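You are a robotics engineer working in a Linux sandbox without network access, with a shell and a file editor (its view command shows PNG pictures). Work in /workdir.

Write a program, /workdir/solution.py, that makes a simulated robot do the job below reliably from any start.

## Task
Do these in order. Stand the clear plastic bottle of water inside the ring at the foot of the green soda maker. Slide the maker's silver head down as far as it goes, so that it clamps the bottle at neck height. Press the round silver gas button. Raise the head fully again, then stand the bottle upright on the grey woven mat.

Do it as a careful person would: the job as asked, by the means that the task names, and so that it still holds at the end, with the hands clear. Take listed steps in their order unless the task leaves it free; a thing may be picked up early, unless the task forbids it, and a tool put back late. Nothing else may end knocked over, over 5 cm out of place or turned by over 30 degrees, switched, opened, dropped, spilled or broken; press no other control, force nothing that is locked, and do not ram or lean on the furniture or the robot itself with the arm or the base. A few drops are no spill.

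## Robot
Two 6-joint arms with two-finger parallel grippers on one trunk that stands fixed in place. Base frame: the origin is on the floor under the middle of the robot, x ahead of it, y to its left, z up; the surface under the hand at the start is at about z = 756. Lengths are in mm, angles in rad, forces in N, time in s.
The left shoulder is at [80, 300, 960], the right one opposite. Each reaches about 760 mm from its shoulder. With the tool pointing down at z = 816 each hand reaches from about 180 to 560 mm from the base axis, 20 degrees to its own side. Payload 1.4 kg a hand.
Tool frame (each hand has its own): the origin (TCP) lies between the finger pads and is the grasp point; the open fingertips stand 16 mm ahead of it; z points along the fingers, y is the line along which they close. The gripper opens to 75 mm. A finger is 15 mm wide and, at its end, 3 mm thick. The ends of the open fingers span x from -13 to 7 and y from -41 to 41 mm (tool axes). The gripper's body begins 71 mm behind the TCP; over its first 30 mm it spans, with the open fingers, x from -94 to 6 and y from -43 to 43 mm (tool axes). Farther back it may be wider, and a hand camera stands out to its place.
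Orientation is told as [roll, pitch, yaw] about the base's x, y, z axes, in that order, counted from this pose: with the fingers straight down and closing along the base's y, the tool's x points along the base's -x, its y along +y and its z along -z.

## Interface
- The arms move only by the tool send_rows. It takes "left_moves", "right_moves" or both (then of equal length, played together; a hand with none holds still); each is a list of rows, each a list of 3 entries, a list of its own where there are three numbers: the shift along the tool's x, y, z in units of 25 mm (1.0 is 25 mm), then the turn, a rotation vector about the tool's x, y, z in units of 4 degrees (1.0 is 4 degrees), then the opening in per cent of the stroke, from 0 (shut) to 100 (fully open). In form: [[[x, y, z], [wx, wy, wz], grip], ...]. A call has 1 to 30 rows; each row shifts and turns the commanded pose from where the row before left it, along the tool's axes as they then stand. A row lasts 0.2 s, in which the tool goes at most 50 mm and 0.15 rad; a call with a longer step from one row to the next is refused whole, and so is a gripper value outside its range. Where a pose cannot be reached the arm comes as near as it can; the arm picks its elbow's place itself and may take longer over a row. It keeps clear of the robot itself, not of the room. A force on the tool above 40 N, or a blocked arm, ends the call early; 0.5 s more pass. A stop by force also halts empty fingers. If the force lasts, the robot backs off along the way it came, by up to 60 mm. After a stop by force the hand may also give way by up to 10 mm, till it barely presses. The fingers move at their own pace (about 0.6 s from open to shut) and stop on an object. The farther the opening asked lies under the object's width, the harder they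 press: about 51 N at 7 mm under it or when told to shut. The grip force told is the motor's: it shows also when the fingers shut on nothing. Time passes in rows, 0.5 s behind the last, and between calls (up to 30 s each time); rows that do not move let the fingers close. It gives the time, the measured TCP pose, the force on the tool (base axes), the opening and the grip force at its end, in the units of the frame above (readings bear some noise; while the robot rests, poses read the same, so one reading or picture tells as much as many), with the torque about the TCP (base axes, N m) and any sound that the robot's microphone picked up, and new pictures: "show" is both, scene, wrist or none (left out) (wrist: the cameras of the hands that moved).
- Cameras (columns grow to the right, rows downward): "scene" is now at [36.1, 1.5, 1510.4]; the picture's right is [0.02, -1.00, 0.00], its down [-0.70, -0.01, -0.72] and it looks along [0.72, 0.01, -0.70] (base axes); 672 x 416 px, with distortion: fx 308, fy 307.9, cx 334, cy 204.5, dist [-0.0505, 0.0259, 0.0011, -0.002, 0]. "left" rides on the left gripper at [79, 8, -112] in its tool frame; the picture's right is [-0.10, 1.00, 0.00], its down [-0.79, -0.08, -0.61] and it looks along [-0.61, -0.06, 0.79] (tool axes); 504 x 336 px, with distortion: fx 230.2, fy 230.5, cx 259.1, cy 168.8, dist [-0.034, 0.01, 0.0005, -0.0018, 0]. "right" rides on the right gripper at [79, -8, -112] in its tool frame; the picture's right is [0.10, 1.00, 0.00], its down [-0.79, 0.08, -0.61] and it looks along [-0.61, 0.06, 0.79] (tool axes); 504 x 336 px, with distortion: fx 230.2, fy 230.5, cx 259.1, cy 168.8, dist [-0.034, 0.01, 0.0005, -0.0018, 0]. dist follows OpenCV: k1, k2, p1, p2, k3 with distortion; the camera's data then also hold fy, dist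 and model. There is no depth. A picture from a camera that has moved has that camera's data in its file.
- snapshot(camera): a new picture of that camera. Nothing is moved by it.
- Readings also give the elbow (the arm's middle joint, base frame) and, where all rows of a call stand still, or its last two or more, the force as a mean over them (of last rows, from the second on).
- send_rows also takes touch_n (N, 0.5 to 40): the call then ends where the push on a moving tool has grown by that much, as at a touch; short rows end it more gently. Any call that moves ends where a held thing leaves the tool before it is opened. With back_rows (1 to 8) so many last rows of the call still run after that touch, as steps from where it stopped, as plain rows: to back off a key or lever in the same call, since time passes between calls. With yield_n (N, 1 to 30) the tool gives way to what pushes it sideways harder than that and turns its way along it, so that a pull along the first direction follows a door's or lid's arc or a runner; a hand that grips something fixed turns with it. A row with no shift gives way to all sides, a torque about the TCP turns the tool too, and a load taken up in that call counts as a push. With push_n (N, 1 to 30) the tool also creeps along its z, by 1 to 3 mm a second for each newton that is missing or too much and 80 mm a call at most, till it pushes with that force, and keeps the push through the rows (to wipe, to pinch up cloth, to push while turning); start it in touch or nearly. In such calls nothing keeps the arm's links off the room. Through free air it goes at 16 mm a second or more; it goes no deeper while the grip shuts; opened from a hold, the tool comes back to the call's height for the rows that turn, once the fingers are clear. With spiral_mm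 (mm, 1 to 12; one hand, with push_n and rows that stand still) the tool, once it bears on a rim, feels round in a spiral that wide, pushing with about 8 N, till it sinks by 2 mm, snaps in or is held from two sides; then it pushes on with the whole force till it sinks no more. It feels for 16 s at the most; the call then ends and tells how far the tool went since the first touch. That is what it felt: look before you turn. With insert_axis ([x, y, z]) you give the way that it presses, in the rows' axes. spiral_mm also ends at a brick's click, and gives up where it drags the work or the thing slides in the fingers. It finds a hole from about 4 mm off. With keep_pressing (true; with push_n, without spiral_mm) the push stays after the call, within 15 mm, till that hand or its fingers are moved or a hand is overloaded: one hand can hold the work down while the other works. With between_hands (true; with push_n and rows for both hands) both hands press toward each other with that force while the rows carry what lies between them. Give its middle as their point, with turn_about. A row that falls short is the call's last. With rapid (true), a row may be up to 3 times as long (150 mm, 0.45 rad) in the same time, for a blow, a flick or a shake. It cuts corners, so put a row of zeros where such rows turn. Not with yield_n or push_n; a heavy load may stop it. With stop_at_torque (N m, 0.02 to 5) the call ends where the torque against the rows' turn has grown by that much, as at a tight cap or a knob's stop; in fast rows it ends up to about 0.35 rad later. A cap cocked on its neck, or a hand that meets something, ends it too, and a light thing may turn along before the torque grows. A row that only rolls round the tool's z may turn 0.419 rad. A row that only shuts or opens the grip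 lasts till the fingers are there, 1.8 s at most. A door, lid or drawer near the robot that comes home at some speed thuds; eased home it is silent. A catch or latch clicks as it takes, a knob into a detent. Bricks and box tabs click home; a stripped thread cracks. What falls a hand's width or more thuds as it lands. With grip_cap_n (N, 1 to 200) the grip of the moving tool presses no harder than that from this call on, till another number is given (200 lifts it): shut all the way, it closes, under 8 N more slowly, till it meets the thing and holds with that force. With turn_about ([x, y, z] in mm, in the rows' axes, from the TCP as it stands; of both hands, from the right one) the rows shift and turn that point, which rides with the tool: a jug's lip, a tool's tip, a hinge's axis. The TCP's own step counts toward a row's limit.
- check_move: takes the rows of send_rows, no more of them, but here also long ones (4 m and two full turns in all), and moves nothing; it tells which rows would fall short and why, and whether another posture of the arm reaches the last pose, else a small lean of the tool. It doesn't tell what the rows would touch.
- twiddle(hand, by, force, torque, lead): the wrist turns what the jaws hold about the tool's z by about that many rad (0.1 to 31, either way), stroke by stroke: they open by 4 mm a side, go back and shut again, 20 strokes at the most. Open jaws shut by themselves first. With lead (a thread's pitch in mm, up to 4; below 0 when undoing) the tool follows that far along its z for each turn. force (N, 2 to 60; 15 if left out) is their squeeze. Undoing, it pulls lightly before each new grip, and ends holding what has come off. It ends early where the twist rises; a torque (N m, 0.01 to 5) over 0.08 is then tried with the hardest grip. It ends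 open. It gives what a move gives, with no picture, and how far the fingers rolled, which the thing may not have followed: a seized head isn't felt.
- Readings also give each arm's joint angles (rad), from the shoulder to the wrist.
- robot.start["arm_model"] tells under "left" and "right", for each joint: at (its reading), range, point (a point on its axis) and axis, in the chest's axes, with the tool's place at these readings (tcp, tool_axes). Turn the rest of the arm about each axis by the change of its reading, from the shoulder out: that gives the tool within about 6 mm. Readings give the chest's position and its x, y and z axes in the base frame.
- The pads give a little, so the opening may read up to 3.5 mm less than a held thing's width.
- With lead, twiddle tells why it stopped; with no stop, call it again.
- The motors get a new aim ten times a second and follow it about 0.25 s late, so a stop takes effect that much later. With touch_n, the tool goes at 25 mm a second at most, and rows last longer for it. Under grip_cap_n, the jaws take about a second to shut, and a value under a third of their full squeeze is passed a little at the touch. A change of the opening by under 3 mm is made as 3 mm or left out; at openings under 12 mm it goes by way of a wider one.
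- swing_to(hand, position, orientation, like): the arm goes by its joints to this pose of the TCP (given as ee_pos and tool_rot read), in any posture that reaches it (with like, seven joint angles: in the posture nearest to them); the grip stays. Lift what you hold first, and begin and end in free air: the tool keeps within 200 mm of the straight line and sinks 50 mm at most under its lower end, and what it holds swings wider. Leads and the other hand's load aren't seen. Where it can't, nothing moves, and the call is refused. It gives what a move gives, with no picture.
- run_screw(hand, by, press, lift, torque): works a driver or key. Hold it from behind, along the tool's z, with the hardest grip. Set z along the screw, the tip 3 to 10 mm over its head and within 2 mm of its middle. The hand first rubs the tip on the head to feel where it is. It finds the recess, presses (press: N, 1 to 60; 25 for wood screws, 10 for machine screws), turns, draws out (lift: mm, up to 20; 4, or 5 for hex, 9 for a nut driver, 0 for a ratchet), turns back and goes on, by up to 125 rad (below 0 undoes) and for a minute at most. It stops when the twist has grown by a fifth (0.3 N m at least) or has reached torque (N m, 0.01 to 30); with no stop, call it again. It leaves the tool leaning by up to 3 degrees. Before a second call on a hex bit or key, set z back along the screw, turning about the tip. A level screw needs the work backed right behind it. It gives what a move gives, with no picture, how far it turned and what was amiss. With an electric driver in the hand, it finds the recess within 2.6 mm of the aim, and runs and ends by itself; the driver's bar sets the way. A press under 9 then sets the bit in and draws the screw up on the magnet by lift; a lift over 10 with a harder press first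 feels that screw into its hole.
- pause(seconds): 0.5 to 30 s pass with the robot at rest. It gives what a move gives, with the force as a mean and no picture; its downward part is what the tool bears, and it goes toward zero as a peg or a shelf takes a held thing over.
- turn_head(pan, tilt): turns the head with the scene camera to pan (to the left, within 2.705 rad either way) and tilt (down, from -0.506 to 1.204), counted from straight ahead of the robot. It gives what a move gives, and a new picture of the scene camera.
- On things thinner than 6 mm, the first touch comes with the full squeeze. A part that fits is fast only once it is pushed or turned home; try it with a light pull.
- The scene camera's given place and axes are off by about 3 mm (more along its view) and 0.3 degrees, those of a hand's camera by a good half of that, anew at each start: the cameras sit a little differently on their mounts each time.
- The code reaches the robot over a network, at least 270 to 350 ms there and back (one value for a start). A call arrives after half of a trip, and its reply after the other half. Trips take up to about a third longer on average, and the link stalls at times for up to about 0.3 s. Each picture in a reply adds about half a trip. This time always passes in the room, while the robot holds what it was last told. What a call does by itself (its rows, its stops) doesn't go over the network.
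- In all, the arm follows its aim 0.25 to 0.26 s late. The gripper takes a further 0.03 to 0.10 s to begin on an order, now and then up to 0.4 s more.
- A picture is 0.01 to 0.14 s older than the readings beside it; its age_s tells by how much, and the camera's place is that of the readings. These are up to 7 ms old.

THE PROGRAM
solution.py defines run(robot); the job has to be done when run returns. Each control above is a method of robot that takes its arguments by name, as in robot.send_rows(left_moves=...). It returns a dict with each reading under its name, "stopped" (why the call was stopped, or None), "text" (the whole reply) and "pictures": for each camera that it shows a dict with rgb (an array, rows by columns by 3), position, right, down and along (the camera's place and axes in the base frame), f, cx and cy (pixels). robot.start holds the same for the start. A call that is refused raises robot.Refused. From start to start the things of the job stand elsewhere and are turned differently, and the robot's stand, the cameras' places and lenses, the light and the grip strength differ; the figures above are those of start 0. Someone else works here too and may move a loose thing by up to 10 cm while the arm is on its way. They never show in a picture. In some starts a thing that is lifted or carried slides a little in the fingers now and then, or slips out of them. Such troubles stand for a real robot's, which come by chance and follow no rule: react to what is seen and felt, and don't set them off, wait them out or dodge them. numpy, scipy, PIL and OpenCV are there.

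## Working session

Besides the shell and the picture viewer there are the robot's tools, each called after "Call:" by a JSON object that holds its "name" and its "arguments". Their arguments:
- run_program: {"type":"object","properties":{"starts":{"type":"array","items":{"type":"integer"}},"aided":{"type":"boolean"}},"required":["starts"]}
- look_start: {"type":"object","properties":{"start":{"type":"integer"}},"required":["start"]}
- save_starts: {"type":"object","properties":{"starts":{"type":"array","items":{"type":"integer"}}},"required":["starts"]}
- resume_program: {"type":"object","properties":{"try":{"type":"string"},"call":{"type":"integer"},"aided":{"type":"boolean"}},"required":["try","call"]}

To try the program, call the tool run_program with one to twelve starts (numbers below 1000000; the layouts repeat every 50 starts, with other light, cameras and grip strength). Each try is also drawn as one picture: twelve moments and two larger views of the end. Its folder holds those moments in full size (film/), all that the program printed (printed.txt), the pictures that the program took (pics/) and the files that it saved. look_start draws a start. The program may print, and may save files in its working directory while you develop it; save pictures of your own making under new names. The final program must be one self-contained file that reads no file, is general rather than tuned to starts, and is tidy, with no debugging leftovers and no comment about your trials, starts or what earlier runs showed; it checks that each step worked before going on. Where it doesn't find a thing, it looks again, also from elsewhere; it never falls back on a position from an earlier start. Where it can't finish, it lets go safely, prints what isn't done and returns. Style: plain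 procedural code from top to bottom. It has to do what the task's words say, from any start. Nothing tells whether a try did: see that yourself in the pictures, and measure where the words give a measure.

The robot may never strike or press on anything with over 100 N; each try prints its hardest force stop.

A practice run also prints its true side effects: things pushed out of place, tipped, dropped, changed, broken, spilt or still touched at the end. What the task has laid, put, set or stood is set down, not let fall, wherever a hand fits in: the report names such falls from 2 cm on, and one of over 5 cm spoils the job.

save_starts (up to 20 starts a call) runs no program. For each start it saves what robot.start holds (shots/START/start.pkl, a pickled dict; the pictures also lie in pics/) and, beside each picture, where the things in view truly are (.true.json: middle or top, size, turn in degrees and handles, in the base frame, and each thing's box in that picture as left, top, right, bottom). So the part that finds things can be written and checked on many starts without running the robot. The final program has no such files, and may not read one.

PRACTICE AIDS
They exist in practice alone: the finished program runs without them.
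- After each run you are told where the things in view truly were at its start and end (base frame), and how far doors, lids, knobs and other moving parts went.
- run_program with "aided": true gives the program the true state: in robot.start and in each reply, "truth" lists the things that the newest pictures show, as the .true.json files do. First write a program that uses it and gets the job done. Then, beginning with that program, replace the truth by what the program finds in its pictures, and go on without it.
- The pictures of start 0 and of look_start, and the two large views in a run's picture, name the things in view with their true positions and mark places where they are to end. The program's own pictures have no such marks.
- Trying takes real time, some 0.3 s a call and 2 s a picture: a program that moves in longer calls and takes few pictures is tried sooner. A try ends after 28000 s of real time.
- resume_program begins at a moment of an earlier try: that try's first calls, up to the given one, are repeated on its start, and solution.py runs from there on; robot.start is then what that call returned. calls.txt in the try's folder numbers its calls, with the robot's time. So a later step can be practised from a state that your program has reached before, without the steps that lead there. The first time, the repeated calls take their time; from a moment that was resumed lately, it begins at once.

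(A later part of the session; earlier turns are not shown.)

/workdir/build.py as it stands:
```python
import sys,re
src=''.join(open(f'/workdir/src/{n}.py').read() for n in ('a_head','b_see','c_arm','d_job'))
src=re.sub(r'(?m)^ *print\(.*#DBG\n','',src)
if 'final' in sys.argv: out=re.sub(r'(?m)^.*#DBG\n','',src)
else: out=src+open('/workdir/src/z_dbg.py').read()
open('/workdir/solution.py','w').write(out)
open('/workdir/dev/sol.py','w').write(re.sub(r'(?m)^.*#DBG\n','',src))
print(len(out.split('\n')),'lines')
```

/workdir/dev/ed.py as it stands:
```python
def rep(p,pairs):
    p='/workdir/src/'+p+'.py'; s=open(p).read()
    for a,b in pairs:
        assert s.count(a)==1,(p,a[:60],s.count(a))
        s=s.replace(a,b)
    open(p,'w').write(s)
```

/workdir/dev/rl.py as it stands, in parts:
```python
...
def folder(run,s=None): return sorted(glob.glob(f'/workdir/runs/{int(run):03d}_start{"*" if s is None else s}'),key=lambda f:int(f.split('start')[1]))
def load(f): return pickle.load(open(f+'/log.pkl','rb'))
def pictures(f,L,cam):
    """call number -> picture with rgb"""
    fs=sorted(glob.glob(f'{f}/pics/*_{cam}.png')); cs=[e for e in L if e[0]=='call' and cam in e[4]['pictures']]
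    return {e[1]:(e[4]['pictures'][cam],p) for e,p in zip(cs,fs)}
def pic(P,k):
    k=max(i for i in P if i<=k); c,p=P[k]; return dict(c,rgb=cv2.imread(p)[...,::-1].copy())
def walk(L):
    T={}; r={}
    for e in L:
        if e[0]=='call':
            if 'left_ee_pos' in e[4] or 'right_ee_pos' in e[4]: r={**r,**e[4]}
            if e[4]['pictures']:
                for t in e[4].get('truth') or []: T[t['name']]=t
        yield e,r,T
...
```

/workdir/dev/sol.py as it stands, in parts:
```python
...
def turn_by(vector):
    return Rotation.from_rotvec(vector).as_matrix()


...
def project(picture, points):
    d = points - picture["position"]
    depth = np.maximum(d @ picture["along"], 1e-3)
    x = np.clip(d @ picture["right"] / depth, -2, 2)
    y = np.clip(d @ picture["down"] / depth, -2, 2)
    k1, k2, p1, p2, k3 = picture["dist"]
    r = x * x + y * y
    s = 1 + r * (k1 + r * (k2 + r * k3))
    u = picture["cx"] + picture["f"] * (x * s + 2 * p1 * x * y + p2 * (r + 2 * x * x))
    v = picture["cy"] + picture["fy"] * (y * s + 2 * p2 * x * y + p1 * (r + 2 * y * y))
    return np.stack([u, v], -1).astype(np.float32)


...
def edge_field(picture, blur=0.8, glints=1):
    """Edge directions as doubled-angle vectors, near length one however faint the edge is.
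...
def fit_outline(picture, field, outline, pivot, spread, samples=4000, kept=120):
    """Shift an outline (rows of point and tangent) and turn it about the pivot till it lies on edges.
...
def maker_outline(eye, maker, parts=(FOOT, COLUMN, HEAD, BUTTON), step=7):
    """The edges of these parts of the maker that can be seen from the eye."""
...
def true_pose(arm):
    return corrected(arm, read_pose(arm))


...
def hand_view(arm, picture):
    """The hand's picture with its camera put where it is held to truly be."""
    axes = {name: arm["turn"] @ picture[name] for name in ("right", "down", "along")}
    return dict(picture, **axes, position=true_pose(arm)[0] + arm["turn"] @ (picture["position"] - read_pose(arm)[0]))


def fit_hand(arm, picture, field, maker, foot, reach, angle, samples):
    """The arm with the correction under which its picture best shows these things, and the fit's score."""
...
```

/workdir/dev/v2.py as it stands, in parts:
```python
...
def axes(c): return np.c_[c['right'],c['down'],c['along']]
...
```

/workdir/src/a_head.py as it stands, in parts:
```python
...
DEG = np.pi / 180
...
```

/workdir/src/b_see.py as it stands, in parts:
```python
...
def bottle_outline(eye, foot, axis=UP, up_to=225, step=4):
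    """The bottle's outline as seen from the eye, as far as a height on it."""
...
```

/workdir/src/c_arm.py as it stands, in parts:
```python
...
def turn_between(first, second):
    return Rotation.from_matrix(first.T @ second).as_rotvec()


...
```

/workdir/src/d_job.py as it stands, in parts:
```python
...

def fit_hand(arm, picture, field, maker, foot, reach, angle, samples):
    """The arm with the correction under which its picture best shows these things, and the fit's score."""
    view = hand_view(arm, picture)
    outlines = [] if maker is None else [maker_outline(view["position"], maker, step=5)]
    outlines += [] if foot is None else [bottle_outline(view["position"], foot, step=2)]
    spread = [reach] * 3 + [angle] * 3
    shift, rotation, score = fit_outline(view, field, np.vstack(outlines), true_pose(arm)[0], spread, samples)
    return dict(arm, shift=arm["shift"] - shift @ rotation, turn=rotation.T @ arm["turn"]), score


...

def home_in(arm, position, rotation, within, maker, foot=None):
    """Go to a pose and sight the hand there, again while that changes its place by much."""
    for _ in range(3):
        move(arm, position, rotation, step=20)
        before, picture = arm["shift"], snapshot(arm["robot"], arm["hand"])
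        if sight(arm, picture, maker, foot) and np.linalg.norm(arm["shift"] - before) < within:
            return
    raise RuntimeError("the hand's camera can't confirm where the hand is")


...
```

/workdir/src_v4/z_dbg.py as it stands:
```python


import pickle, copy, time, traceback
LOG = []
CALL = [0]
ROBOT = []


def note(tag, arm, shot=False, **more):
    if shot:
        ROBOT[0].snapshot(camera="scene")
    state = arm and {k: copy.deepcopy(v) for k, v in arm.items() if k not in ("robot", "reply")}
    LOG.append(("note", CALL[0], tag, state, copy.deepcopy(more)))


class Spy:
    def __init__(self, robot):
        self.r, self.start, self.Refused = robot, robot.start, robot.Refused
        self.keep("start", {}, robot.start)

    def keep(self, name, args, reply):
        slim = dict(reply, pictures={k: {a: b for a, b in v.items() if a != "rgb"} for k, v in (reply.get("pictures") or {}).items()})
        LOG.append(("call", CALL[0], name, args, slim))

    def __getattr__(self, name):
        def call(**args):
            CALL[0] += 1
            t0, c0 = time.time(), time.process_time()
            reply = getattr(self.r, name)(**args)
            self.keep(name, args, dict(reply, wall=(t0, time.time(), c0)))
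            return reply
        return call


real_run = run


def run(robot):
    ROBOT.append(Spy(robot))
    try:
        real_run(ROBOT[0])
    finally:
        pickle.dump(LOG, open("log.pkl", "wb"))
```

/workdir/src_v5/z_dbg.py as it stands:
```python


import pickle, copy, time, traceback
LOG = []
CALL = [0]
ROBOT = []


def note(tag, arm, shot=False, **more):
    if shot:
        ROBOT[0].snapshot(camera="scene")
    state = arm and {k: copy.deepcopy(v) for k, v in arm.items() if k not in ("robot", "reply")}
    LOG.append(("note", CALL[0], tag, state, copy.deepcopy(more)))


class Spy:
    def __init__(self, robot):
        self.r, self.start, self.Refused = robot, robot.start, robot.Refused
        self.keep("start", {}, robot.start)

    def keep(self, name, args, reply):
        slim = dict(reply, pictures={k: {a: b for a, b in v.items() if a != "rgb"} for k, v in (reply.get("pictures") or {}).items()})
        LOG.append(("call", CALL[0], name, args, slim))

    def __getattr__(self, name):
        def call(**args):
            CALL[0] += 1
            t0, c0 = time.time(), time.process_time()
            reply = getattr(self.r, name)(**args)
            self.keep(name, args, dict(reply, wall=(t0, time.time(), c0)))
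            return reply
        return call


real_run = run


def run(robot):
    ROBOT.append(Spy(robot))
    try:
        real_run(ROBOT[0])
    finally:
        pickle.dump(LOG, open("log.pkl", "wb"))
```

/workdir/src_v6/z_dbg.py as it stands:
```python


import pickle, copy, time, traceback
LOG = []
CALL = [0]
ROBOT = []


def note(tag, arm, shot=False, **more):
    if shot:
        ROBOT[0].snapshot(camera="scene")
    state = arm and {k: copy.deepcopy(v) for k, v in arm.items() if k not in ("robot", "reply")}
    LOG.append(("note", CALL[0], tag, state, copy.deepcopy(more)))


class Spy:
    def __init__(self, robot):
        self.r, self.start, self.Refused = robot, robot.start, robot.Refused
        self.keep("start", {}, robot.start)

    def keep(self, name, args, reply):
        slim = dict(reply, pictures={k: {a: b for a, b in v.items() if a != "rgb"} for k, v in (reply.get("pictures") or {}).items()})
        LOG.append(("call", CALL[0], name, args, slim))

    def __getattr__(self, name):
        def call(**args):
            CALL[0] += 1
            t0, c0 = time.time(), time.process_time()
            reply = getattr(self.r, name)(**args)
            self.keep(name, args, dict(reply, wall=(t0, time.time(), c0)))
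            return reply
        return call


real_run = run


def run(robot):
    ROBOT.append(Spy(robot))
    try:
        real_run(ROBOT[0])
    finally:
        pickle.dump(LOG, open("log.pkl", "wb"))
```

```bash
cd /workdir; python dev/rl.py 029 29 - | cut -c1-200; echo; python dev/rl.py 029 11 - | cut -c1-200
```

```text
0 0s step name=find the soda maker and the bottle
8 15s step name=stand the bottle in the ring
9 18s maker maker=[ 574.  -115.9]/0.9/0 score=0.47 drop=1.92
10 20s bottle foot=[ 441.9 -140.2  756.5] score=0.59
10 20s plan R [ 328. -577. 1304.] cost=1.80 rest=[]
13 26s sight R [ 511. -207. 1091.] sh [ 29.   4. -36.] tn [0.2 9.1 1.4] score=0.41 bscore=0
15 29s sight R [ 512. -207. 1091.] sh [ 30.   5. -36.] tn [0.2 9.2 1.5] score=0.40 bscore=0
17 32s sight R [ 512. -207. 1090.] sh [ 30.   4. -36.] tn [0.1 9.3 1.6] score=0.41 bscore=0
17 32s trouble text=the hand's camera can't confirm where the hand is
21 40s step name=stand the bottle in the ring
22 42s maker maker=[ 574.  -115.9]/0.9/0 score=0.48 drop=2.07
23 44s bottle foot=[ 442.  -140.2  756.5] score=0.23
23 44s plan R [ 330. -578. 1304.] cost=1.20 rest=[]
26 51s sight R [ 513. -209. 1090.] sh [ 30.   2. -36.] tn [0.1 9.2 1.8] score=0.40 bscore=0
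28 54s sight R [ 512. -208. 1090.] sh [ 30.   4. -36.] tn [0.2 9.1 1.4] score=0.40 bscore=0
30 57s sight R [ 512. -208. 1090.] sh [ 29.   3. -36.] tn [0.1 9.3 1.4] score=0.39 bscore=0
30 57s trouble text=the hand's camera can't confirm where the hand is
34 66s step name=stand the bottle in the ring
35 67s maker maker=[ 574. -116.]/1.0/0 score=0.48 drop=1.98
36 69s bottle foot=[ 441.9 -140.2  756.5] score=0.59
36 69s plan R [ 328. -578. 1307.] cost=1.20 rest=[]
39 75s sight R [ 511. -205. 1091.] sh [ 29.   5. -35.] tn [0.1 9.2 1.5] score=0.41 bscore=0
41 78s sight R [ 512. -206. 1089.] sh [ 30.   5. -36.] tn [0.2 9.3 1.6] score=0.41 bscore=0
43 81s sight R [ 511. -206. 1089.] sh [ 29.   5. -36.] tn [0.2 9.3 1.5] score=0.41 bscore=0
43 81s trouble text=the hand's camera can't confirm where the hand is
47 89s step name=stand the bottle in the ring
48 90s maker maker=[ 574.1 -115.9]/0.9/0 score=0.48 drop=2.06
49 93s bottle foot=[ 441.9 -140.2  756.5] score=0.59
49 93s plan R [ 331. -580. 1301.] cost=1.20 rest=[]
52 98s sight R [ 515. -207. 1090.] sh [ 30.   3. -36.] tn [0.1 9.2 1.5] score=0.40 bscore=0
54 101s sight R [ 514. -207. 1090.] sh [ 30.   3. -36.] tn [0.1 9.2 1.6] score=0.40 bscore=0
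56 104s sight R [ 515. -207. 1090.] sh [ 30.   3. -36.] tn [0.1 9.2 1.5] score=0.40 bscore=0
56 104s trouble text=the hand's camera can't confirm where the hand is
60 112s step name=stand the bottle in the ring
61 114s maker maker=[ 574. -116.]/1.0/0 score=0.48 drop=1.81
62 116s bottle foot=[ 441.9 -140.2  756.5] score=0.59
62 116s plan R [ 330. -579. 1303.] cost=1.20 rest=[]
65 122s sight R [ 512. -204. 1092.] sh [ 29.   6. -36.] tn [0.  9.2 1.6] score=0.41 bscore=0
67 125s sight R [ 512. -204. 1092.] sh [ 29.   6. -36.] tn [0.1 9.1 1.6] score=0.40 bscore=0
69 128s sight R [ 512. -204. 1092.] sh [ 29.   6. -36.] tn [0.1 9.3 1.6] score=0.41 bscore=0
69 128s trouble text=the hand's camera can't confirm where the hand is

0 0s step name=find the soda maker and the bottle
8 16s step name=stand the bottle in the ring
9 19s maker maker=[ 559.8 -117.3]/-0.3/0 score=0.45 drop=5.08
10 21s bottle foot=[ 524.7 -296.2  756.5] score=0.60
10 21s plan R [ 329. -576. 1300.] cost=1.32 rest=[]
13 27s sight R [ 466. -210. 1109.] sh [ -0.   1. -16.] tn [ 1.1  5.5 -3.7] score=0.43 bscore=0
18 36s sight R [ 460. -410.  969.] sh [ -5.   1. -14.] tn [ 4.   4.  -3.6] score=0.30 bscore=0.15
20 39s sight R [ 455. -412.  965.] sh [-10.  -1. -17.] tn [ 4.   4.2 -3.6] score=0.30 bscore=0.15
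22 44s sight R [ 458. -412.  967.] sh [ -6.   0. -15.] tn [ 4.   4.  -3.6] score=0.30 bscore=0.15
22 44s trouble text=the hand's camera can't confirm where the hand is
26 54s step name=stand the bottle in the ring
27 55s maker maker=[ 559.3 -117.5]/-0.3/0 score=0.44 drop=4.86
28 58s bottle foot=[ 524.6 -296.2  756.5] score=0.11
28 58s plan R [ 328. -576. 1303.] cost=1.00 rest=[]
31 65s sight R [ 454. -219. 1105.] sh [-10.  -9. -18.] tn [ 0.2  5.3 -1.7] score=0.45 bscore=0
33 68s sight R [ 482. -201. 1121.] sh [  5.   0. -16.] tn [ 1.   5.1 -3.2] score=0.50 bscore=0
38 76s sight R [ 470. -344.  965.] sh [  8.  -1. -18.] tn [ 4.3  3.6 -2.2] score=0.38 bscore=0.38
39 76s bottle foot=[ 524.7 -296.2  756.5] score=0.59
41 80s sight R [ 501. -314.  961.] sh [  3.  -3. -24.] tn [ 3.5  4.  -2.6] score=0.29 bscore=0.30
43 83s sight R [ 514. -308.  973.] sh [ 10.   0. -19.] tn [ 3.2  3.7 -2.3] score=0.32 bscore=0.32
45 86s sight R [ 504. -311.  963.] sh [  7.   0. -22.] tn [ 3.5  3.9 -2.2] score=0.30 bscore=0.31
48 91s taken R [ 523. -298.  969.]
52 95s hold R [ 523. -300.  985.] slid=[-3.3  0.8 -3.7] turned=[ 0.8 -2.5  0. ] score=0.30
53 98s maker maker=[ 559.4 -117.4]/-0.3/0 score=0.45 drop=5.09
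53 98s gate R [ 523. -300.  985.] gate=[ 478.5 -231.7  776.5] azimuth=54.71
57 103s hold R [ 478. -234. 1003.] slid=[ 0.1  1.3 -0.6] turned=[1.6 0.3 0. ] score=0.29
59 105s ring R [ 478. -234. 1003.] maker=[ 558.5 -117.5]/-0.2/0 score=0.41 seen=[ 479.  -236.4  789.1] axis=ax[0.7 0.5] held=([ 478.5 -231.6  789.1] ax[0.3 0.1]) bscore=0.54
61 110s ring R [ 546. -127. 1007.] maker=[ 558.3 -117.5]/-0.5/0 score=0.37 seen=[ 554.7 -120.8  793.8] axis=ax[-3.3 -1.5] held=([ 557.9 -115.9  793.8] ax[-2.6 -3.7]) bscore=0.56
66 116s ring R [ 548. -123. 1005.] maker=[ 558.5 -117. ]/-0.6/0 score=0.36 seen=[ 555.3 -116.   791.6] axis=ax[-2.6 -1.7] held=([ 556.2 -116.2  791.6] ax[-2.3 -3.8]) bscore=0.56
71 122s ring R [ 550. -122. 1007.] maker=[ 560.2 -115.4]/-1.2/0 score=0.37 seen=[ 556.3 -113.6  793.2] axis=ax[-2.4 -2.3] held=([ 558.3 -115.7  793.2] ax[-2.5 -3.7]) bscore=0.58
74 126s ring R [ 553. -124. 1007.] maker=[ 561.4 -115.6]/-1.1/0 score=0.37 seen=[ 558.4 -113.9  793.4] axis=ax[-2.7 -1.9] held=([ 558.4 -115.1  793.4] ax[-2.4 -3.7]) bscore=0.59
77 131s ring R [ 554. -124.  991.] maker=[ 559.3 -115.2]/-1.3/0 score=0.36 seen=[ 565.7 -114.3  776.5] axis=ax[-2.9 -2. ] held=([ 560.  -113.3  780.7] ax[-2.6 -3.9]) bscore=0.57
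81 137s ring R [ 550. -126. 1005.] maker=[ 559.1 -115.1]/-1.3/0 score=0.36 seen=[ 554.8 -117.8  791.8] axis=ax[-3.2 -1. ] held=([ 555.  -116.4  791.8] ax[-2.4 -3.5]) bscore=0.57
84 140s ring R [ 549. -124. 1005.] maker=[ 559. -115.]/-1.4/0 score=0.36 seen=[ 554.5 -117.7  792. ] axis=ax[-3.2 -1. ] held=([ 554.2 -116.4  792. ] ax[-2.4 -3.5]) bscore=0.56
86 142s ring R [ 549. -123. 1005.] maker=[ 558.6 -114.9]/-1.3/0 score=0.36 seen=[ 554.3 -117.8  792.1] axis=ax[-3.1 -1. ] held=([ 554.3 -116.5  792.1] ax[-2.4 -3.5]) bscore=0.57
89 146s ring R [ 548. -122. 1006.] maker=[ 558.9 -115. ]/-1.3/0 score=0.36 seen=[ 553.6 -116.2  792.7] axis=ax[-2.6 -1.5] held=([ 553.4 -116.2  792.7] ax[-2.3 -3.7]) bscore=0.56
92 151s ring R [ 549. -120.  992.] maker=[ 558.6 -115.3]/-1.2/0 score=0.36 seen=[ 559.8 -115.7  776.5] axis=ax[-2.9 -1. ] held=([ 554.4 -113.5  780.7] ax[-2.3 -3.9]) bscore=0.51
97 160s maker maker=[ 559.3 -115.3]/-1.2/0 score=0.42 drop=4.65
98 160s seated R [ 486. -209.  990.] foot=[ 558.3 -115.7  776.5] axis=ax[-0.8  0.2] score=0.53 maker=[ 559.3 -115.3]/-1.2/0
99 160s sight R [ 487. -207.  997.] sh [  9.   2. -15.] tn [ 1.4  4.9 -2.5] score=0.39 bscore=0
99 160s step name=slide the head down
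100 164s maker maker=[ 559.3 -115.3]/-1.1/0 score=0.43 drop=4.58
100 164s plan R [ 487. -207.  997.] cost=0.00 rest=[np.float64(59.0), np.float64(12.0)]
105 176s push R [ 566. -117. 1092.] force=12 gone=24.45 clicked=False stop=None hp=[]
106 179s push R [ 567. -116. 1065.] force=12 gone=51.25 clicked=True stop=None hp=[]
109 185s maker maker=[ 559.7 -115.4]/-1.2/58 score=0.43 drop=59.92
109 185s step name=press the gas button
110 187s maker maker=[ 559.8 -115.5]/-1.2/58 score=0.43 drop=59.82
110 187s plan R [ 515. -210. 1144.] cost=0.00 rest=[np.float64(44.0), np.float64(12.0)]
119 204s pressed R [ 665. -128. 1162.] clicked=True stop=None
120 208s push R [ 667. -128. 1164.] force=15 gone=-0.25 clicked=True stop=None hp=[]
122 214s step name=raise the head
123 215s maker maker=[ 559.6 -115.4]/-1.2/58 score=0.43 drop=59.50
123 215s plan R [ 521. -268. 1186.] cost=3.17 rest=[np.float64(54.0), np.float64(-3.0), array([ 592., -142., 1026.])]
123 215s plan L [ 328.  576. 1303.] cost=0.00 rest=[np.float64(-56.198904953014484), 35.0]
128 226s sight L [ 468.  -17. 1052.] sh [ -1.   5. -10.] tn [ 1.7  3.2 -0.7] score=0.50 bscore=0
133 238s sight L [537.  41. 987.] sh [  3.   8. -10.] tn [ 0.7  3.4 -0.8] score=0.47 bscore=0
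141 256s sight R [ 529. -228. 1035.] sh [10.  6. -8.] tn [ 2.9  4.3 -3.6] score=0.50 bscore=0
143 259s sight R [ 554. -195. 1026.] sh [ 11.   5. -10.] tn [ 2.4  4.4 -3.6] score=0.46 bscore=0
146 264s forked R [ 593. -142. 1027.]
148 270s push R [ 594. -143. 1044.] force=18 gone=2.35 clicked=False stop=None hp=[array([601.6, -63.7, 786.9])]
149 273s push R [ 592. -143. 1065.] force=21 gone=23.35 clicked=False stop=None hp=[array([601.8, -63.1, 786.6])]
150 277s push R [ 591. -143. 1091.] force=21 gone=49.95 clicked=True stop=None hp=[array([601.3, -63.6, 786.7])]
158 296s maker maker=[ 559.5 -115.3]/-1.2/0 score=0.43 drop=4.41
158 296s step name=stand the bottle on the mat
163 308s maker maker=[ 559.8 -115.3]/-1.1/0 score=0.43 drop=4.94
164 310s bottle foot=[ 556.9 -115.4  776.5] score=0.50
164 310s plan L [ 333.  584. 1293.] cost=4.47 rest=[]
167 318s bottle foot=[ 556.8 -115.4  776.5] score=0.50
169 321s sight L [541.  -5. 992.] sh [ 7.  6. -6.] tn [ 2.   3.6 -2. ] score=0.47 bscore=0
170 321s bottle foot=[ 556.7 -115.3  776.5] score=0.50
172 325s sight L [553. -89. 982.] sh [  7.   8. -15.] tn [ 1.8  3.  -3. ] score=0.36 bscore=0.47
174 328s sight L [555. -92. 983.] sh [  7.   6. -15.] tn [ 2.   3.5 -2.8] score=0.35 bscore=0.46
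178 334s taken L [ 557. -112.  987.]
182 340s hold L [ 556. -103. 1009.] slid=[-2.4  3.9 -2.7] turned=[-1.1  0.7  0. ] score=0.45
187 348s hold L [536.  26. 993.] slid=[-2.4  3.  -2.6] turned=[ 0. -0.  0.] score=0.43
187 348s spot L [536.  26. 993.] spot=[576.  212.  759.5] azimuth=-39.66
190 353s hold L [576. 215. 986.] slid=[-1.8 -0.2  0.7] turned=[-0.4  0.9  0. ] score=0.36
194 360s down L [574. 214. 966.]
202 374s bottle foot=[572.8 195.1 756.5] score=0.31
203 377s mat foot=[572.8 195.1 756.5] woven=1.00
```

```bash
cd /workdir; cat > dev/z32.py <<'EOF'
# all sightings: size of the correction and score
import sys; sys.path.insert(0,'/workdir/dev')
from rl import *
rows=[]
for run in sys.argv[1:]:
  for f in folder(run):
    try: L=load(f)
    except Exception: continue
    per={}
    for e in L:
        if e[0]=='note' and e[2]=='sight':
            a=e[3]; s=np.linalg.norm(a['shift']); t=np.linalg.norm(sol.turn_between(np.eye(3),a['turn']))/DEG
            per.setdefault(a['hand'],[]).append((s,t,e[4]['score'],e[4].get('bscore',0),e[1],e[4].get('foot') is not None))
    for h,v in per.items():
        v=np.array(v); rows.append((v[:,0].max(),f[-12:],h[0],'first %.0f/%.1f/%.2f'%tuple(v[0,:3]),'med %.0f/%.1f'%tuple(np.median(v[:,:2],0)),'max %.0f/%.1f'%tuple(v[:,:2].max(0)),
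           'at',int(v[v[:,0].argmax(),4]),'sc %.2f'%v[v[:,0].argmax(),2],'minscore %.2f'%v[:,2].min(), 'minb %.2f'%(v[v[:,5]>0,3].min() if v[:,5].any() else 0)))
rows.sort(reverse=True)
for r in rows[:28]: print(*r[1:])
print(len(rows),np.percentile([r[0] for r in rows],[50,75,90,95]))
print('lowest scores'); 
for r in sorted(rows,key=lambda r:r[-2])[:14]: print(*r[1:])
print('lowest bottle scores'); 
for r in sorted([r for r in rows if r[-1]!='minb 0.00'],key=lambda r:r[-1])[:14]: print(*r[1:])
print('lowest first'); 
for r in sorted(rows,key=lambda r:r[3][-4:])[:8]: print(*r[1:])
EOF
python dev/z32.py 021 023 026 027 028 029
```

```text
026_start115 r first 20/2.3/0.42 med 28/3.5 max 72/15.2 at 142 sc 0.22 minscore 0.22 minb 0.15
/023_start98 l first 12/1.5/0.48 med 12/2.8 max 60/4.1 at 95 sc 0.39 minscore 0.30 minb 0.34
027_start167 l first 8/1.3/0.44 med 35/9.8 max 57/15.9 at 147 sc 0.37 minscore 0.32 minb 0.47
/029_start29 r first 46/9.2/0.41 med 47/9.4 max 47/9.4 at 26 sc 0.40 minscore 0.39 minb 0.00
027_start118 l first 25/6.0/0.47 med 25/5.9 max 41/7.5 at 92 sc 0.39 minscore 0.34 minb 0.47
027_start123 l first 29/5.0/0.41 med 28/4.8 max 39/6.7 at 166 sc 0.31 minscore 0.29 minb 0.40
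027_start117 r first 28/5.1/0.50 med 28/6.6 max 39/7.4 at 133 sc 0.29 minscore 0.23 minb 0.36
027_start217 r first 28/5.4/0.53 med 28/5.1 max 34/7.1 at 73 sc 0.33 minscore 0.27 minb 0.31
027_start120 l first 16/4.6/0.38 med 19/4.4 max 32/5.1 at 84 sc 0.26 minscore 0.26 minb 0.39
026_start115 l first 32/8.9/0.48 med 31/7.8 max 32/8.9 at 126 sc 0.48 minscore 0.48 minb 0.00
/021_start52 r first 30/3.3/0.45 med 29/2.7 max 31/3.7 at 35 sc 0.34 minscore 0.26 minb 0.23
028_start317 r first 28/5.2/0.39 med 28/5.2 max 30/5.3 at 82 sc 0.42 minscore 0.39 minb 0.00
027_start167 r first 28/5.3/0.47 med 28/6.7 max 30/8.2 at 103 sc 0.45 minscore 0.22 minb 0.32
/021_start56 r first 23/2.6/0.42 med 22/3.2 max 30/7.3 at 241 sc 0.38 minscore 0.21 minb 0.23
/021_start62 l first 15/2.5/0.48 med 19/2.3 max 30/3.8 at 104 sc 0.38 minscore 0.36 minb 0.50
026_start111 r first 20/5.9/0.50 med 26/5.6 max 29/6.9 at 134 sc 0.24 minscore 0.24 minb 0.27
026_start114 l first 26/6.0/0.47 med 23/5.8 max 29/6.3 at 103 sc 0.26 minscore 0.26 minb 0.45
028_start467 r first 27/5.3/0.46 med 27/5.3 max 29/5.3 at 87 sc 0.44 minscore 0.44 minb 0.00
026_start109 l first 29/10.7/0.52 med 21/7.1 max 29/10.7 at 84 sc 0.52 minscore 0.36 minb 0.46
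/021_start54 r first 23/5.2/0.41 med 23/5.6 max 29/6.2 at 95 sc 0.46 minscore 0.24 minb 0.23
027_start119 l first 22/2.1/0.48 med 21/2.6 max 29/4.5 at 87 sc 0.36 minscore 0.32 minb 0.46
/029_start54 r first 22/5.3/0.41 med 21/5.8 max 29/6.8 at 114 sc 0.44 minscore 0.27 minb 0.17
026_start104 r first 20/5.7/0.42 med 23/5.9 max 29/6.7 at 102 sc 0.45 minscore 0.23 minb 0.37
/021_start56 l first 22/4.8/0.40 med 24/5.5 max 29/5.5 at 224 sc 0.43 minscore 0.40 minb 0.00
023_start103 l first 20/1.6/0.51 med 18/2.1 max 28/4.2 at 90 sc 0.31 minscore 0.31 minb 0.38
028_start367 r first 26/5.6/0.41 med 26/5.6 max 28/5.7 at 83 sc 0.38 minscore 0.38 minb 0.00
026_start112 l first 21/4.3/0.52 med 19/2.5 max 28/4.3 at 90 sc 0.34 minscore 0.34 minb 0.45
/021_start58 l first 16/5.3/0.41 med 20/6.4 max 27/7.3 at 154 sc 0.31 minscore 0.31 minb 0.36
131 [20.  26.4 29.8 36.1]
lowest scores
/023_start95 r first 10/3.5/0.43 med 14/2.8 max 18/3.8 at 25 sc 0.29 minscore 0.19 minb 0.18
/023_start61 r first 17/5.5/0.42 med 21/5.4 max 24/5.6 at 23 sc 0.24 minscore 0.20 minb 0.19
026_start113 r first 7/2.5/0.45 med 7/2.1 max 13/3.3 at 18 sc 0.32 minscore 0.20 minb 0.16
027_start123 r first 4/4.1/0.41 med 8/4.0 max 9/4.3 at 103 sc 0.43 minscore 0.20 minb 0.31
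/021_start56 r first 23/2.6/0.42 med 22/3.2 max 30/7.3 at 241 sc 0.38 minscore 0.21 minb 0.23
/021_start61 r first 14/6.2/0.44 med 18/5.7 max 23/6.7 at 22 sc 0.26 minscore 0.21 minb 0.24
/021_start51 r first 16/3.1/0.40 med 16/2.9 max 21/4.0 at 137 sc 0.29 minscore 0.21 minb 0.30
026_start115 r first 20/2.3/0.42 med 28/3.5 max 72/15.2 at 142 sc 0.22 minscore 0.22 minb 0.15
027_start167 r first 28/5.3/0.47 med 28/6.7 max 30/8.2 at 103 sc 0.45 minscore 0.22 minb 0.32
027_start117 r first 28/5.1/0.50 med 28/6.6 max 39/7.4 at 133 sc 0.29 minscore 0.23 minb 0.36
026_start104 r first 20/5.7/0.42 med 23/5.9 max 29/6.7 at 102 sc 0.45 minscore 0.23 minb 0.37
/023_start82 r first 20/3.0/0.43 med 20/3.6 max 25/5.3 at 33 sc 0.36 minscore 0.23 minb 0.19
/023_start56 r first 15/2.2/0.47 med 18/2.0 max 21/4.8 at 31 sc 0.37 minscore 0.23 minb 0.27
/023_start85 r first 15/2.5/0.41 med 17/2.7 max 19/3.3 at 61 sc 0.42 minscore 0.23 minb 0.18
lowest bottle scores
026_start115 r first 20/2.3/0.42 med 28/3.5 max 72/15.2 at 142 sc 0.22 minscore 0.22 minb 0.15
/029_start11 r first 16/6.7/0.43 med 18/6.1 max 24/6.8 at 41 sc 0.29 minscore 0.29 minb 0.15
/029_start51 r first 15/3.1/0.40 med 15/2.3 max 22/3.1 at 31 sc 0.41 minscore 0.24 minb 0.15
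s/029_start9 r first 7/1.1/0.40 med 6/1.5 max 18/3.2 at 18 sc 0.23 minscore 0.23 minb 0.16
026_start113 r first 7/2.5/0.45 med 7/2.1 max 13/3.3 at 18 sc 0.32 minscore 0.20 minb 0.16
/029_start54 r first 22/5.3/0.41 med 21/5.8 max 29/6.8 at 114 sc 0.44 minscore 0.27 minb 0.17
/023_start85 r first 15/2.5/0.41 med 17/2.7 max 19/3.3 at 61 sc 0.42 minscore 0.23 minb 0.18
/023_start95 r first 10/3.5/0.43 med 14/2.8 max 18/3.8 at 25 sc 0.29 minscore 0.19 minb 0.18
/023_start82 r first 20/3.0/0.43 med 20/3.6 max 25/5.3 at 33 sc 0.36 minscore 0.23 minb 0.19
/023_start61 r first 17/5.5/0.42 med 21/5.4 max 24/5.6 at 23 sc 0.24 minscore 0.20 minb 0.19
026_start105 r first 21/3.1/0.43 med 19/3.1 max 23/3.9 at 33 sc 0.37 minscore 0.29 minb 0.20
/021_start55 r first 23/3.0/0.45 med 23/3.0 max 27/3.7 at 34 sc 0.33 minscore 0.27 minb 0.22
026_start110 r first 24/4.4/0.44 med 22/4.5 max 25/5.6 at 127 sc 0.42 minscore 0.25 minb 0.22
026_start114 r first 12/3.5/0.42 med 14/2.0 max 16/3.5 at 21 sc 0.23 minscore 0.23 minb 0.22
lowest first
027_start120 l first 16/4.6/0.38 med 19/4.4 max 32/5.1 at 84 sc 0.26 minscore 0.26 minb 0.39
028_start317 r first 28/5.2/0.39 med 28/5.2 max 30/5.3 at 82 sc 0.42 minscore 0.39 minb 0.00
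/029_start57 r first 10/2.5/0.39 med 12/1.4 max 16/2.5 at 71 sc 0.27 minscore 0.26 minb 0.28
/021_start51 l first 8/1.1/0.39 med 12/2.6 max 15/4.0 at 106 sc 0.33 minscore 0.33 minb 0.00
/021_start56 l first 22/4.8/0.40 med 24/5.5 max 29/5.5 at 224 sc 0.43 minscore 0.40 minb 0.00
/029_start51 r first 15/3.1/0.40 med 15/2.3 max 22/3.1 at 31 sc 0.41 minscore 0.24 minb 0.15
/021_start51 r first 16/3.1/0.40 med 16/2.9 max 21/4.0 at 137 sc 0.29 minscore 0.21 minb 0.30
s/029_start9 r first 7/1.1/0.40 med 6/1.5 max 18/3.2 at 18 sc 0.23 minscore 0.23 minb 0.16
```

```bash
cd /workdir; python build.py >/dev/null; cat > dev/z33.py <<'EOF'
# capture range of the first sighting: start from a guess that is off by a turn about the wrist and a shift
import sys; sys.path.insert(0,'/workdir/dev')
from rl import *
from sol import *
def fit_hand2(arm,picture,field,maker,foot,reach,angle,samples,back):
    view=hand_view(arm,picture); o=maker_outline(view['position'],maker,step=5); p,R=true_pose(arm); pivot=p-back*R[:,2]
    shift,rotation,score=fit_outline(view,field,o,pivot,[reach]*3+[angle]*3,samples)
    return dict(arm,shift=arm['shift']+pivot-p+(p-pivot-shift)@rotation,turn=rotation.T@arm['turn']),score
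cases=[]
for run in ('028','029'):
  for f in folder(run):
    L=load(f); seen=set()
    for e,r,T in walk(L):
        if e[0]=='note' and e[2]=='sight' and e[3]['hand'] not in seen:
            seen.add(e[3]['hand']); cases.append((dict(e[3],reply=r),pic(pictures(f,L,e[3]['hand']),e[1]),e[4]['maker']))
mode=sys.argv[1]; rng=np.random.default_rng(1)
for size in (9,12,15):
    ok=0; sc=[]
    for a,p,m in cases[::2]:
        d=rng.normal(size=3)*[.6,1,.6]; w=d/np.linalg.norm(d)*size*DEG; R=true_pose(a)[1]
        g=dict(a,turn=turn_by(-w)@a['turn'],shift=a['shift']-np.cross(w,230*R[:,2])+rng.normal(size=3)*9)
        for k,(blur,*s) in enumerate([(2.0,18,0.07,60000),(1.0,7,0.03,15000),(0.8,2.5,0.01,3000)]):
            if k==0 and mode!='old': g,score=fit_hand2(g,p,edge_field(p,blur,9),m,None,*eval(mode))
            else: g,score=fit_hand(g,p,edge_field(p,blur,9),m,None,*s)
        good=np.linalg.norm(g['shift']-a['shift'])<10; ok+=good
        if not good: sc.append('%.2f/%.0f'%(score,np.linalg.norm(g['shift']-a['shift'])))
    print(mode,size,ok,'of',len(cases[::2]),'wrong scores',*sc,flush=True)
EOF
(python dev/z33.py old > /tmp/a.txt 2>&1 & python dev/z33.py "12,0.08,60000,200" > /tmp/b.txt 2>&1; wait); cat /tmp/a.txt /tmp/b.txt
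```

```text
old 9 19 of 20 wrong scores 0.42/12
old 12 10 of 20 wrong scores 0.30/50 0.39/11 0.26/42 0.16/48 0.38/11 0.24/41 0.20/37 0.42/12 0.18/27 0.33/24
old 15 6 of 20 wrong scores 0.25/82 0.22/99 0.28/44 0.27/48 0.27/43 0.36/74 0.30/29 0.31/71 0.23/41 0.23/75 0.20/71 0.13/62 0.19/68 0.10/76
12,0.08,60000,200 9 20 of 20 wrong scores
12,0.08,60000,200 12 19 of 20 wrong scores 0.35/104
12,0.08,60000,200 15 18 of 20 wrong scores 0.27/43 0.30/100
```

```bash
cd /workdir/dev; cat > /tmp/e1.py <<'EOF'
from ed import rep
s=open('/workdir/src/d_job.py').read()
a=s[s.index('def fit_hand('):s.index('def home_in(')]
rep('d_job',[(a,'''def fit_hand(arm, picture, field, maker, foot, reach, angle, samples, back=0):
    """The arm with the correction under which its picture best shows these things, and the fit's score.
    The search turns the hand about a point that lies back behind the TCP."""
    view, (position, axes) = hand_view(arm, picture), true_pose(arm)
    outlines = [] if maker is None else [maker_outline(view["position"], maker, step=5)]
    outlines += [] if foot is None else [bottle_outline(view["position"], foot, step=2)]
    lever, spread = back * axes[:, 2], [reach] * 3 + [angle] * 3
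    shift, rotation, score = fit_outline(view, field, np.vstack(outlines), position - lever, spread, samples)
    return dict(arm, shift=arm["shift"] + (lever - shift) @ rotation - lever, turn=rotation.T @ arm["turn"]), score


def sight(arm, picture, maker, foot=None):
    """Correct the hand's true place from how its camera sees the maker and the standing bottle.
    A first sighting searches widely. The bottle has the last word on the shift, and a large change
    takes a clear fit. Tells whether it worked."""
    guess, searches = arm, [(2.0, 12, 0.08, 60000, 200), (1.0, 7, 0.03, 15000), (0.8, 2.5, 0.01, 3000)]
    for blur, *search in searches[1:] if arm["sighted"] else searches:
        guess, score = fit_hand(guess, picture, edge_field(picture, blur, 9), maker, foot, *search)
    bottle_score = 0  #DBG
    fits = score > 0.24
    if foot is not None:
        guess, bottle_score = fit_hand(guess, picture, edge_field(picture, 1.3, 5), None, foot, 3, 0, 2000)
        fits = score > 0.19 and bottle_score > 0.21
    arm["sighted"] = fits and np.linalg.norm(guess["shift"] - arm["shift"]) < (75 if score > 0.33 else 28)
    note("sight", guess, score=score, bscore=bottle_score, maker=maker, foot=foot, ok=arm["sighted"])  #DBG
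    if arm["sighted"]:
        arm.update(shift=guess["shift"], turn=guess["turn"])
    return arm["sighted"]


''')])
EOF
PYTHONPATH=. python /tmp/e1.py; cd ..; python build.py; cat > dev/z34.py <<'EOF'
import sys; sys.path.insert(0,'/workdir/dev')
from rl import *
rows=[]
for run in sys.argv[1:]:
  for f in folder(run):
    L=load(f); last={}
    for e in L:
        if e[0]=='note' and e[2]=='trouble': last={}
        if e[0]=='note' and e[2]=='sight':
            a=e[3]; h=a['hand']
            if h in last: rows.append((round(np.linalg.norm(a['shift']-last[h])),f[-12:],h,e[1],round(e[4]['score'],2),round(e[4]['bscore'],2)))
            last[h]=a['shift']
rows.sort(reverse=True)
for r in rows[:16]: print(*r)
print(len(rows))
EOF
python dev/z34.py 026 027 028 029; cd dev; python mock.py 0 17
```

```text
1268 lines
27 026_start115 right 156 0.26 0
19 s/029_start9 right 18 0.23 0.16
19 027_start122 left 121 0.45 0
19 027_start121 left 89 0.31 0
19 026_start115 right 158 0.23 0
19 026_start110 left 157 0.53 0
19 026_start104 right 100 0.42 0
18 027_start123 left 164 0.29 0.4
18 027_start117 right 207 0.43 0
18 026_start110 left 118 0.34 0
18 026_start109 left 86 0.44 0
18 /029_start11 right 33 0.5 0
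16 027_start123 left 92 0.33 0
16 027_start120 left 118 0.43 0
16 026_start115 right 99 0.41 0
16 /029_start54 right 20 0.28 0.17
485
0 [512. -70.] 129c 40p 256s R1.6 R0.0/60/12 R0.0/45/12 R2.9/55/-1 H1/-55/35 L1.8 in153 
17 [412. 313.] 128c 40p 254s L4.9 L0.0/-15/12 L0.0/0/12 L2.0/-10/5 H1/80/35 L8.1 in113 bottl:q=0 bottl:-dip=-17 bottl:head=5 bottl:q=0 bottl:-dip=-10 
```

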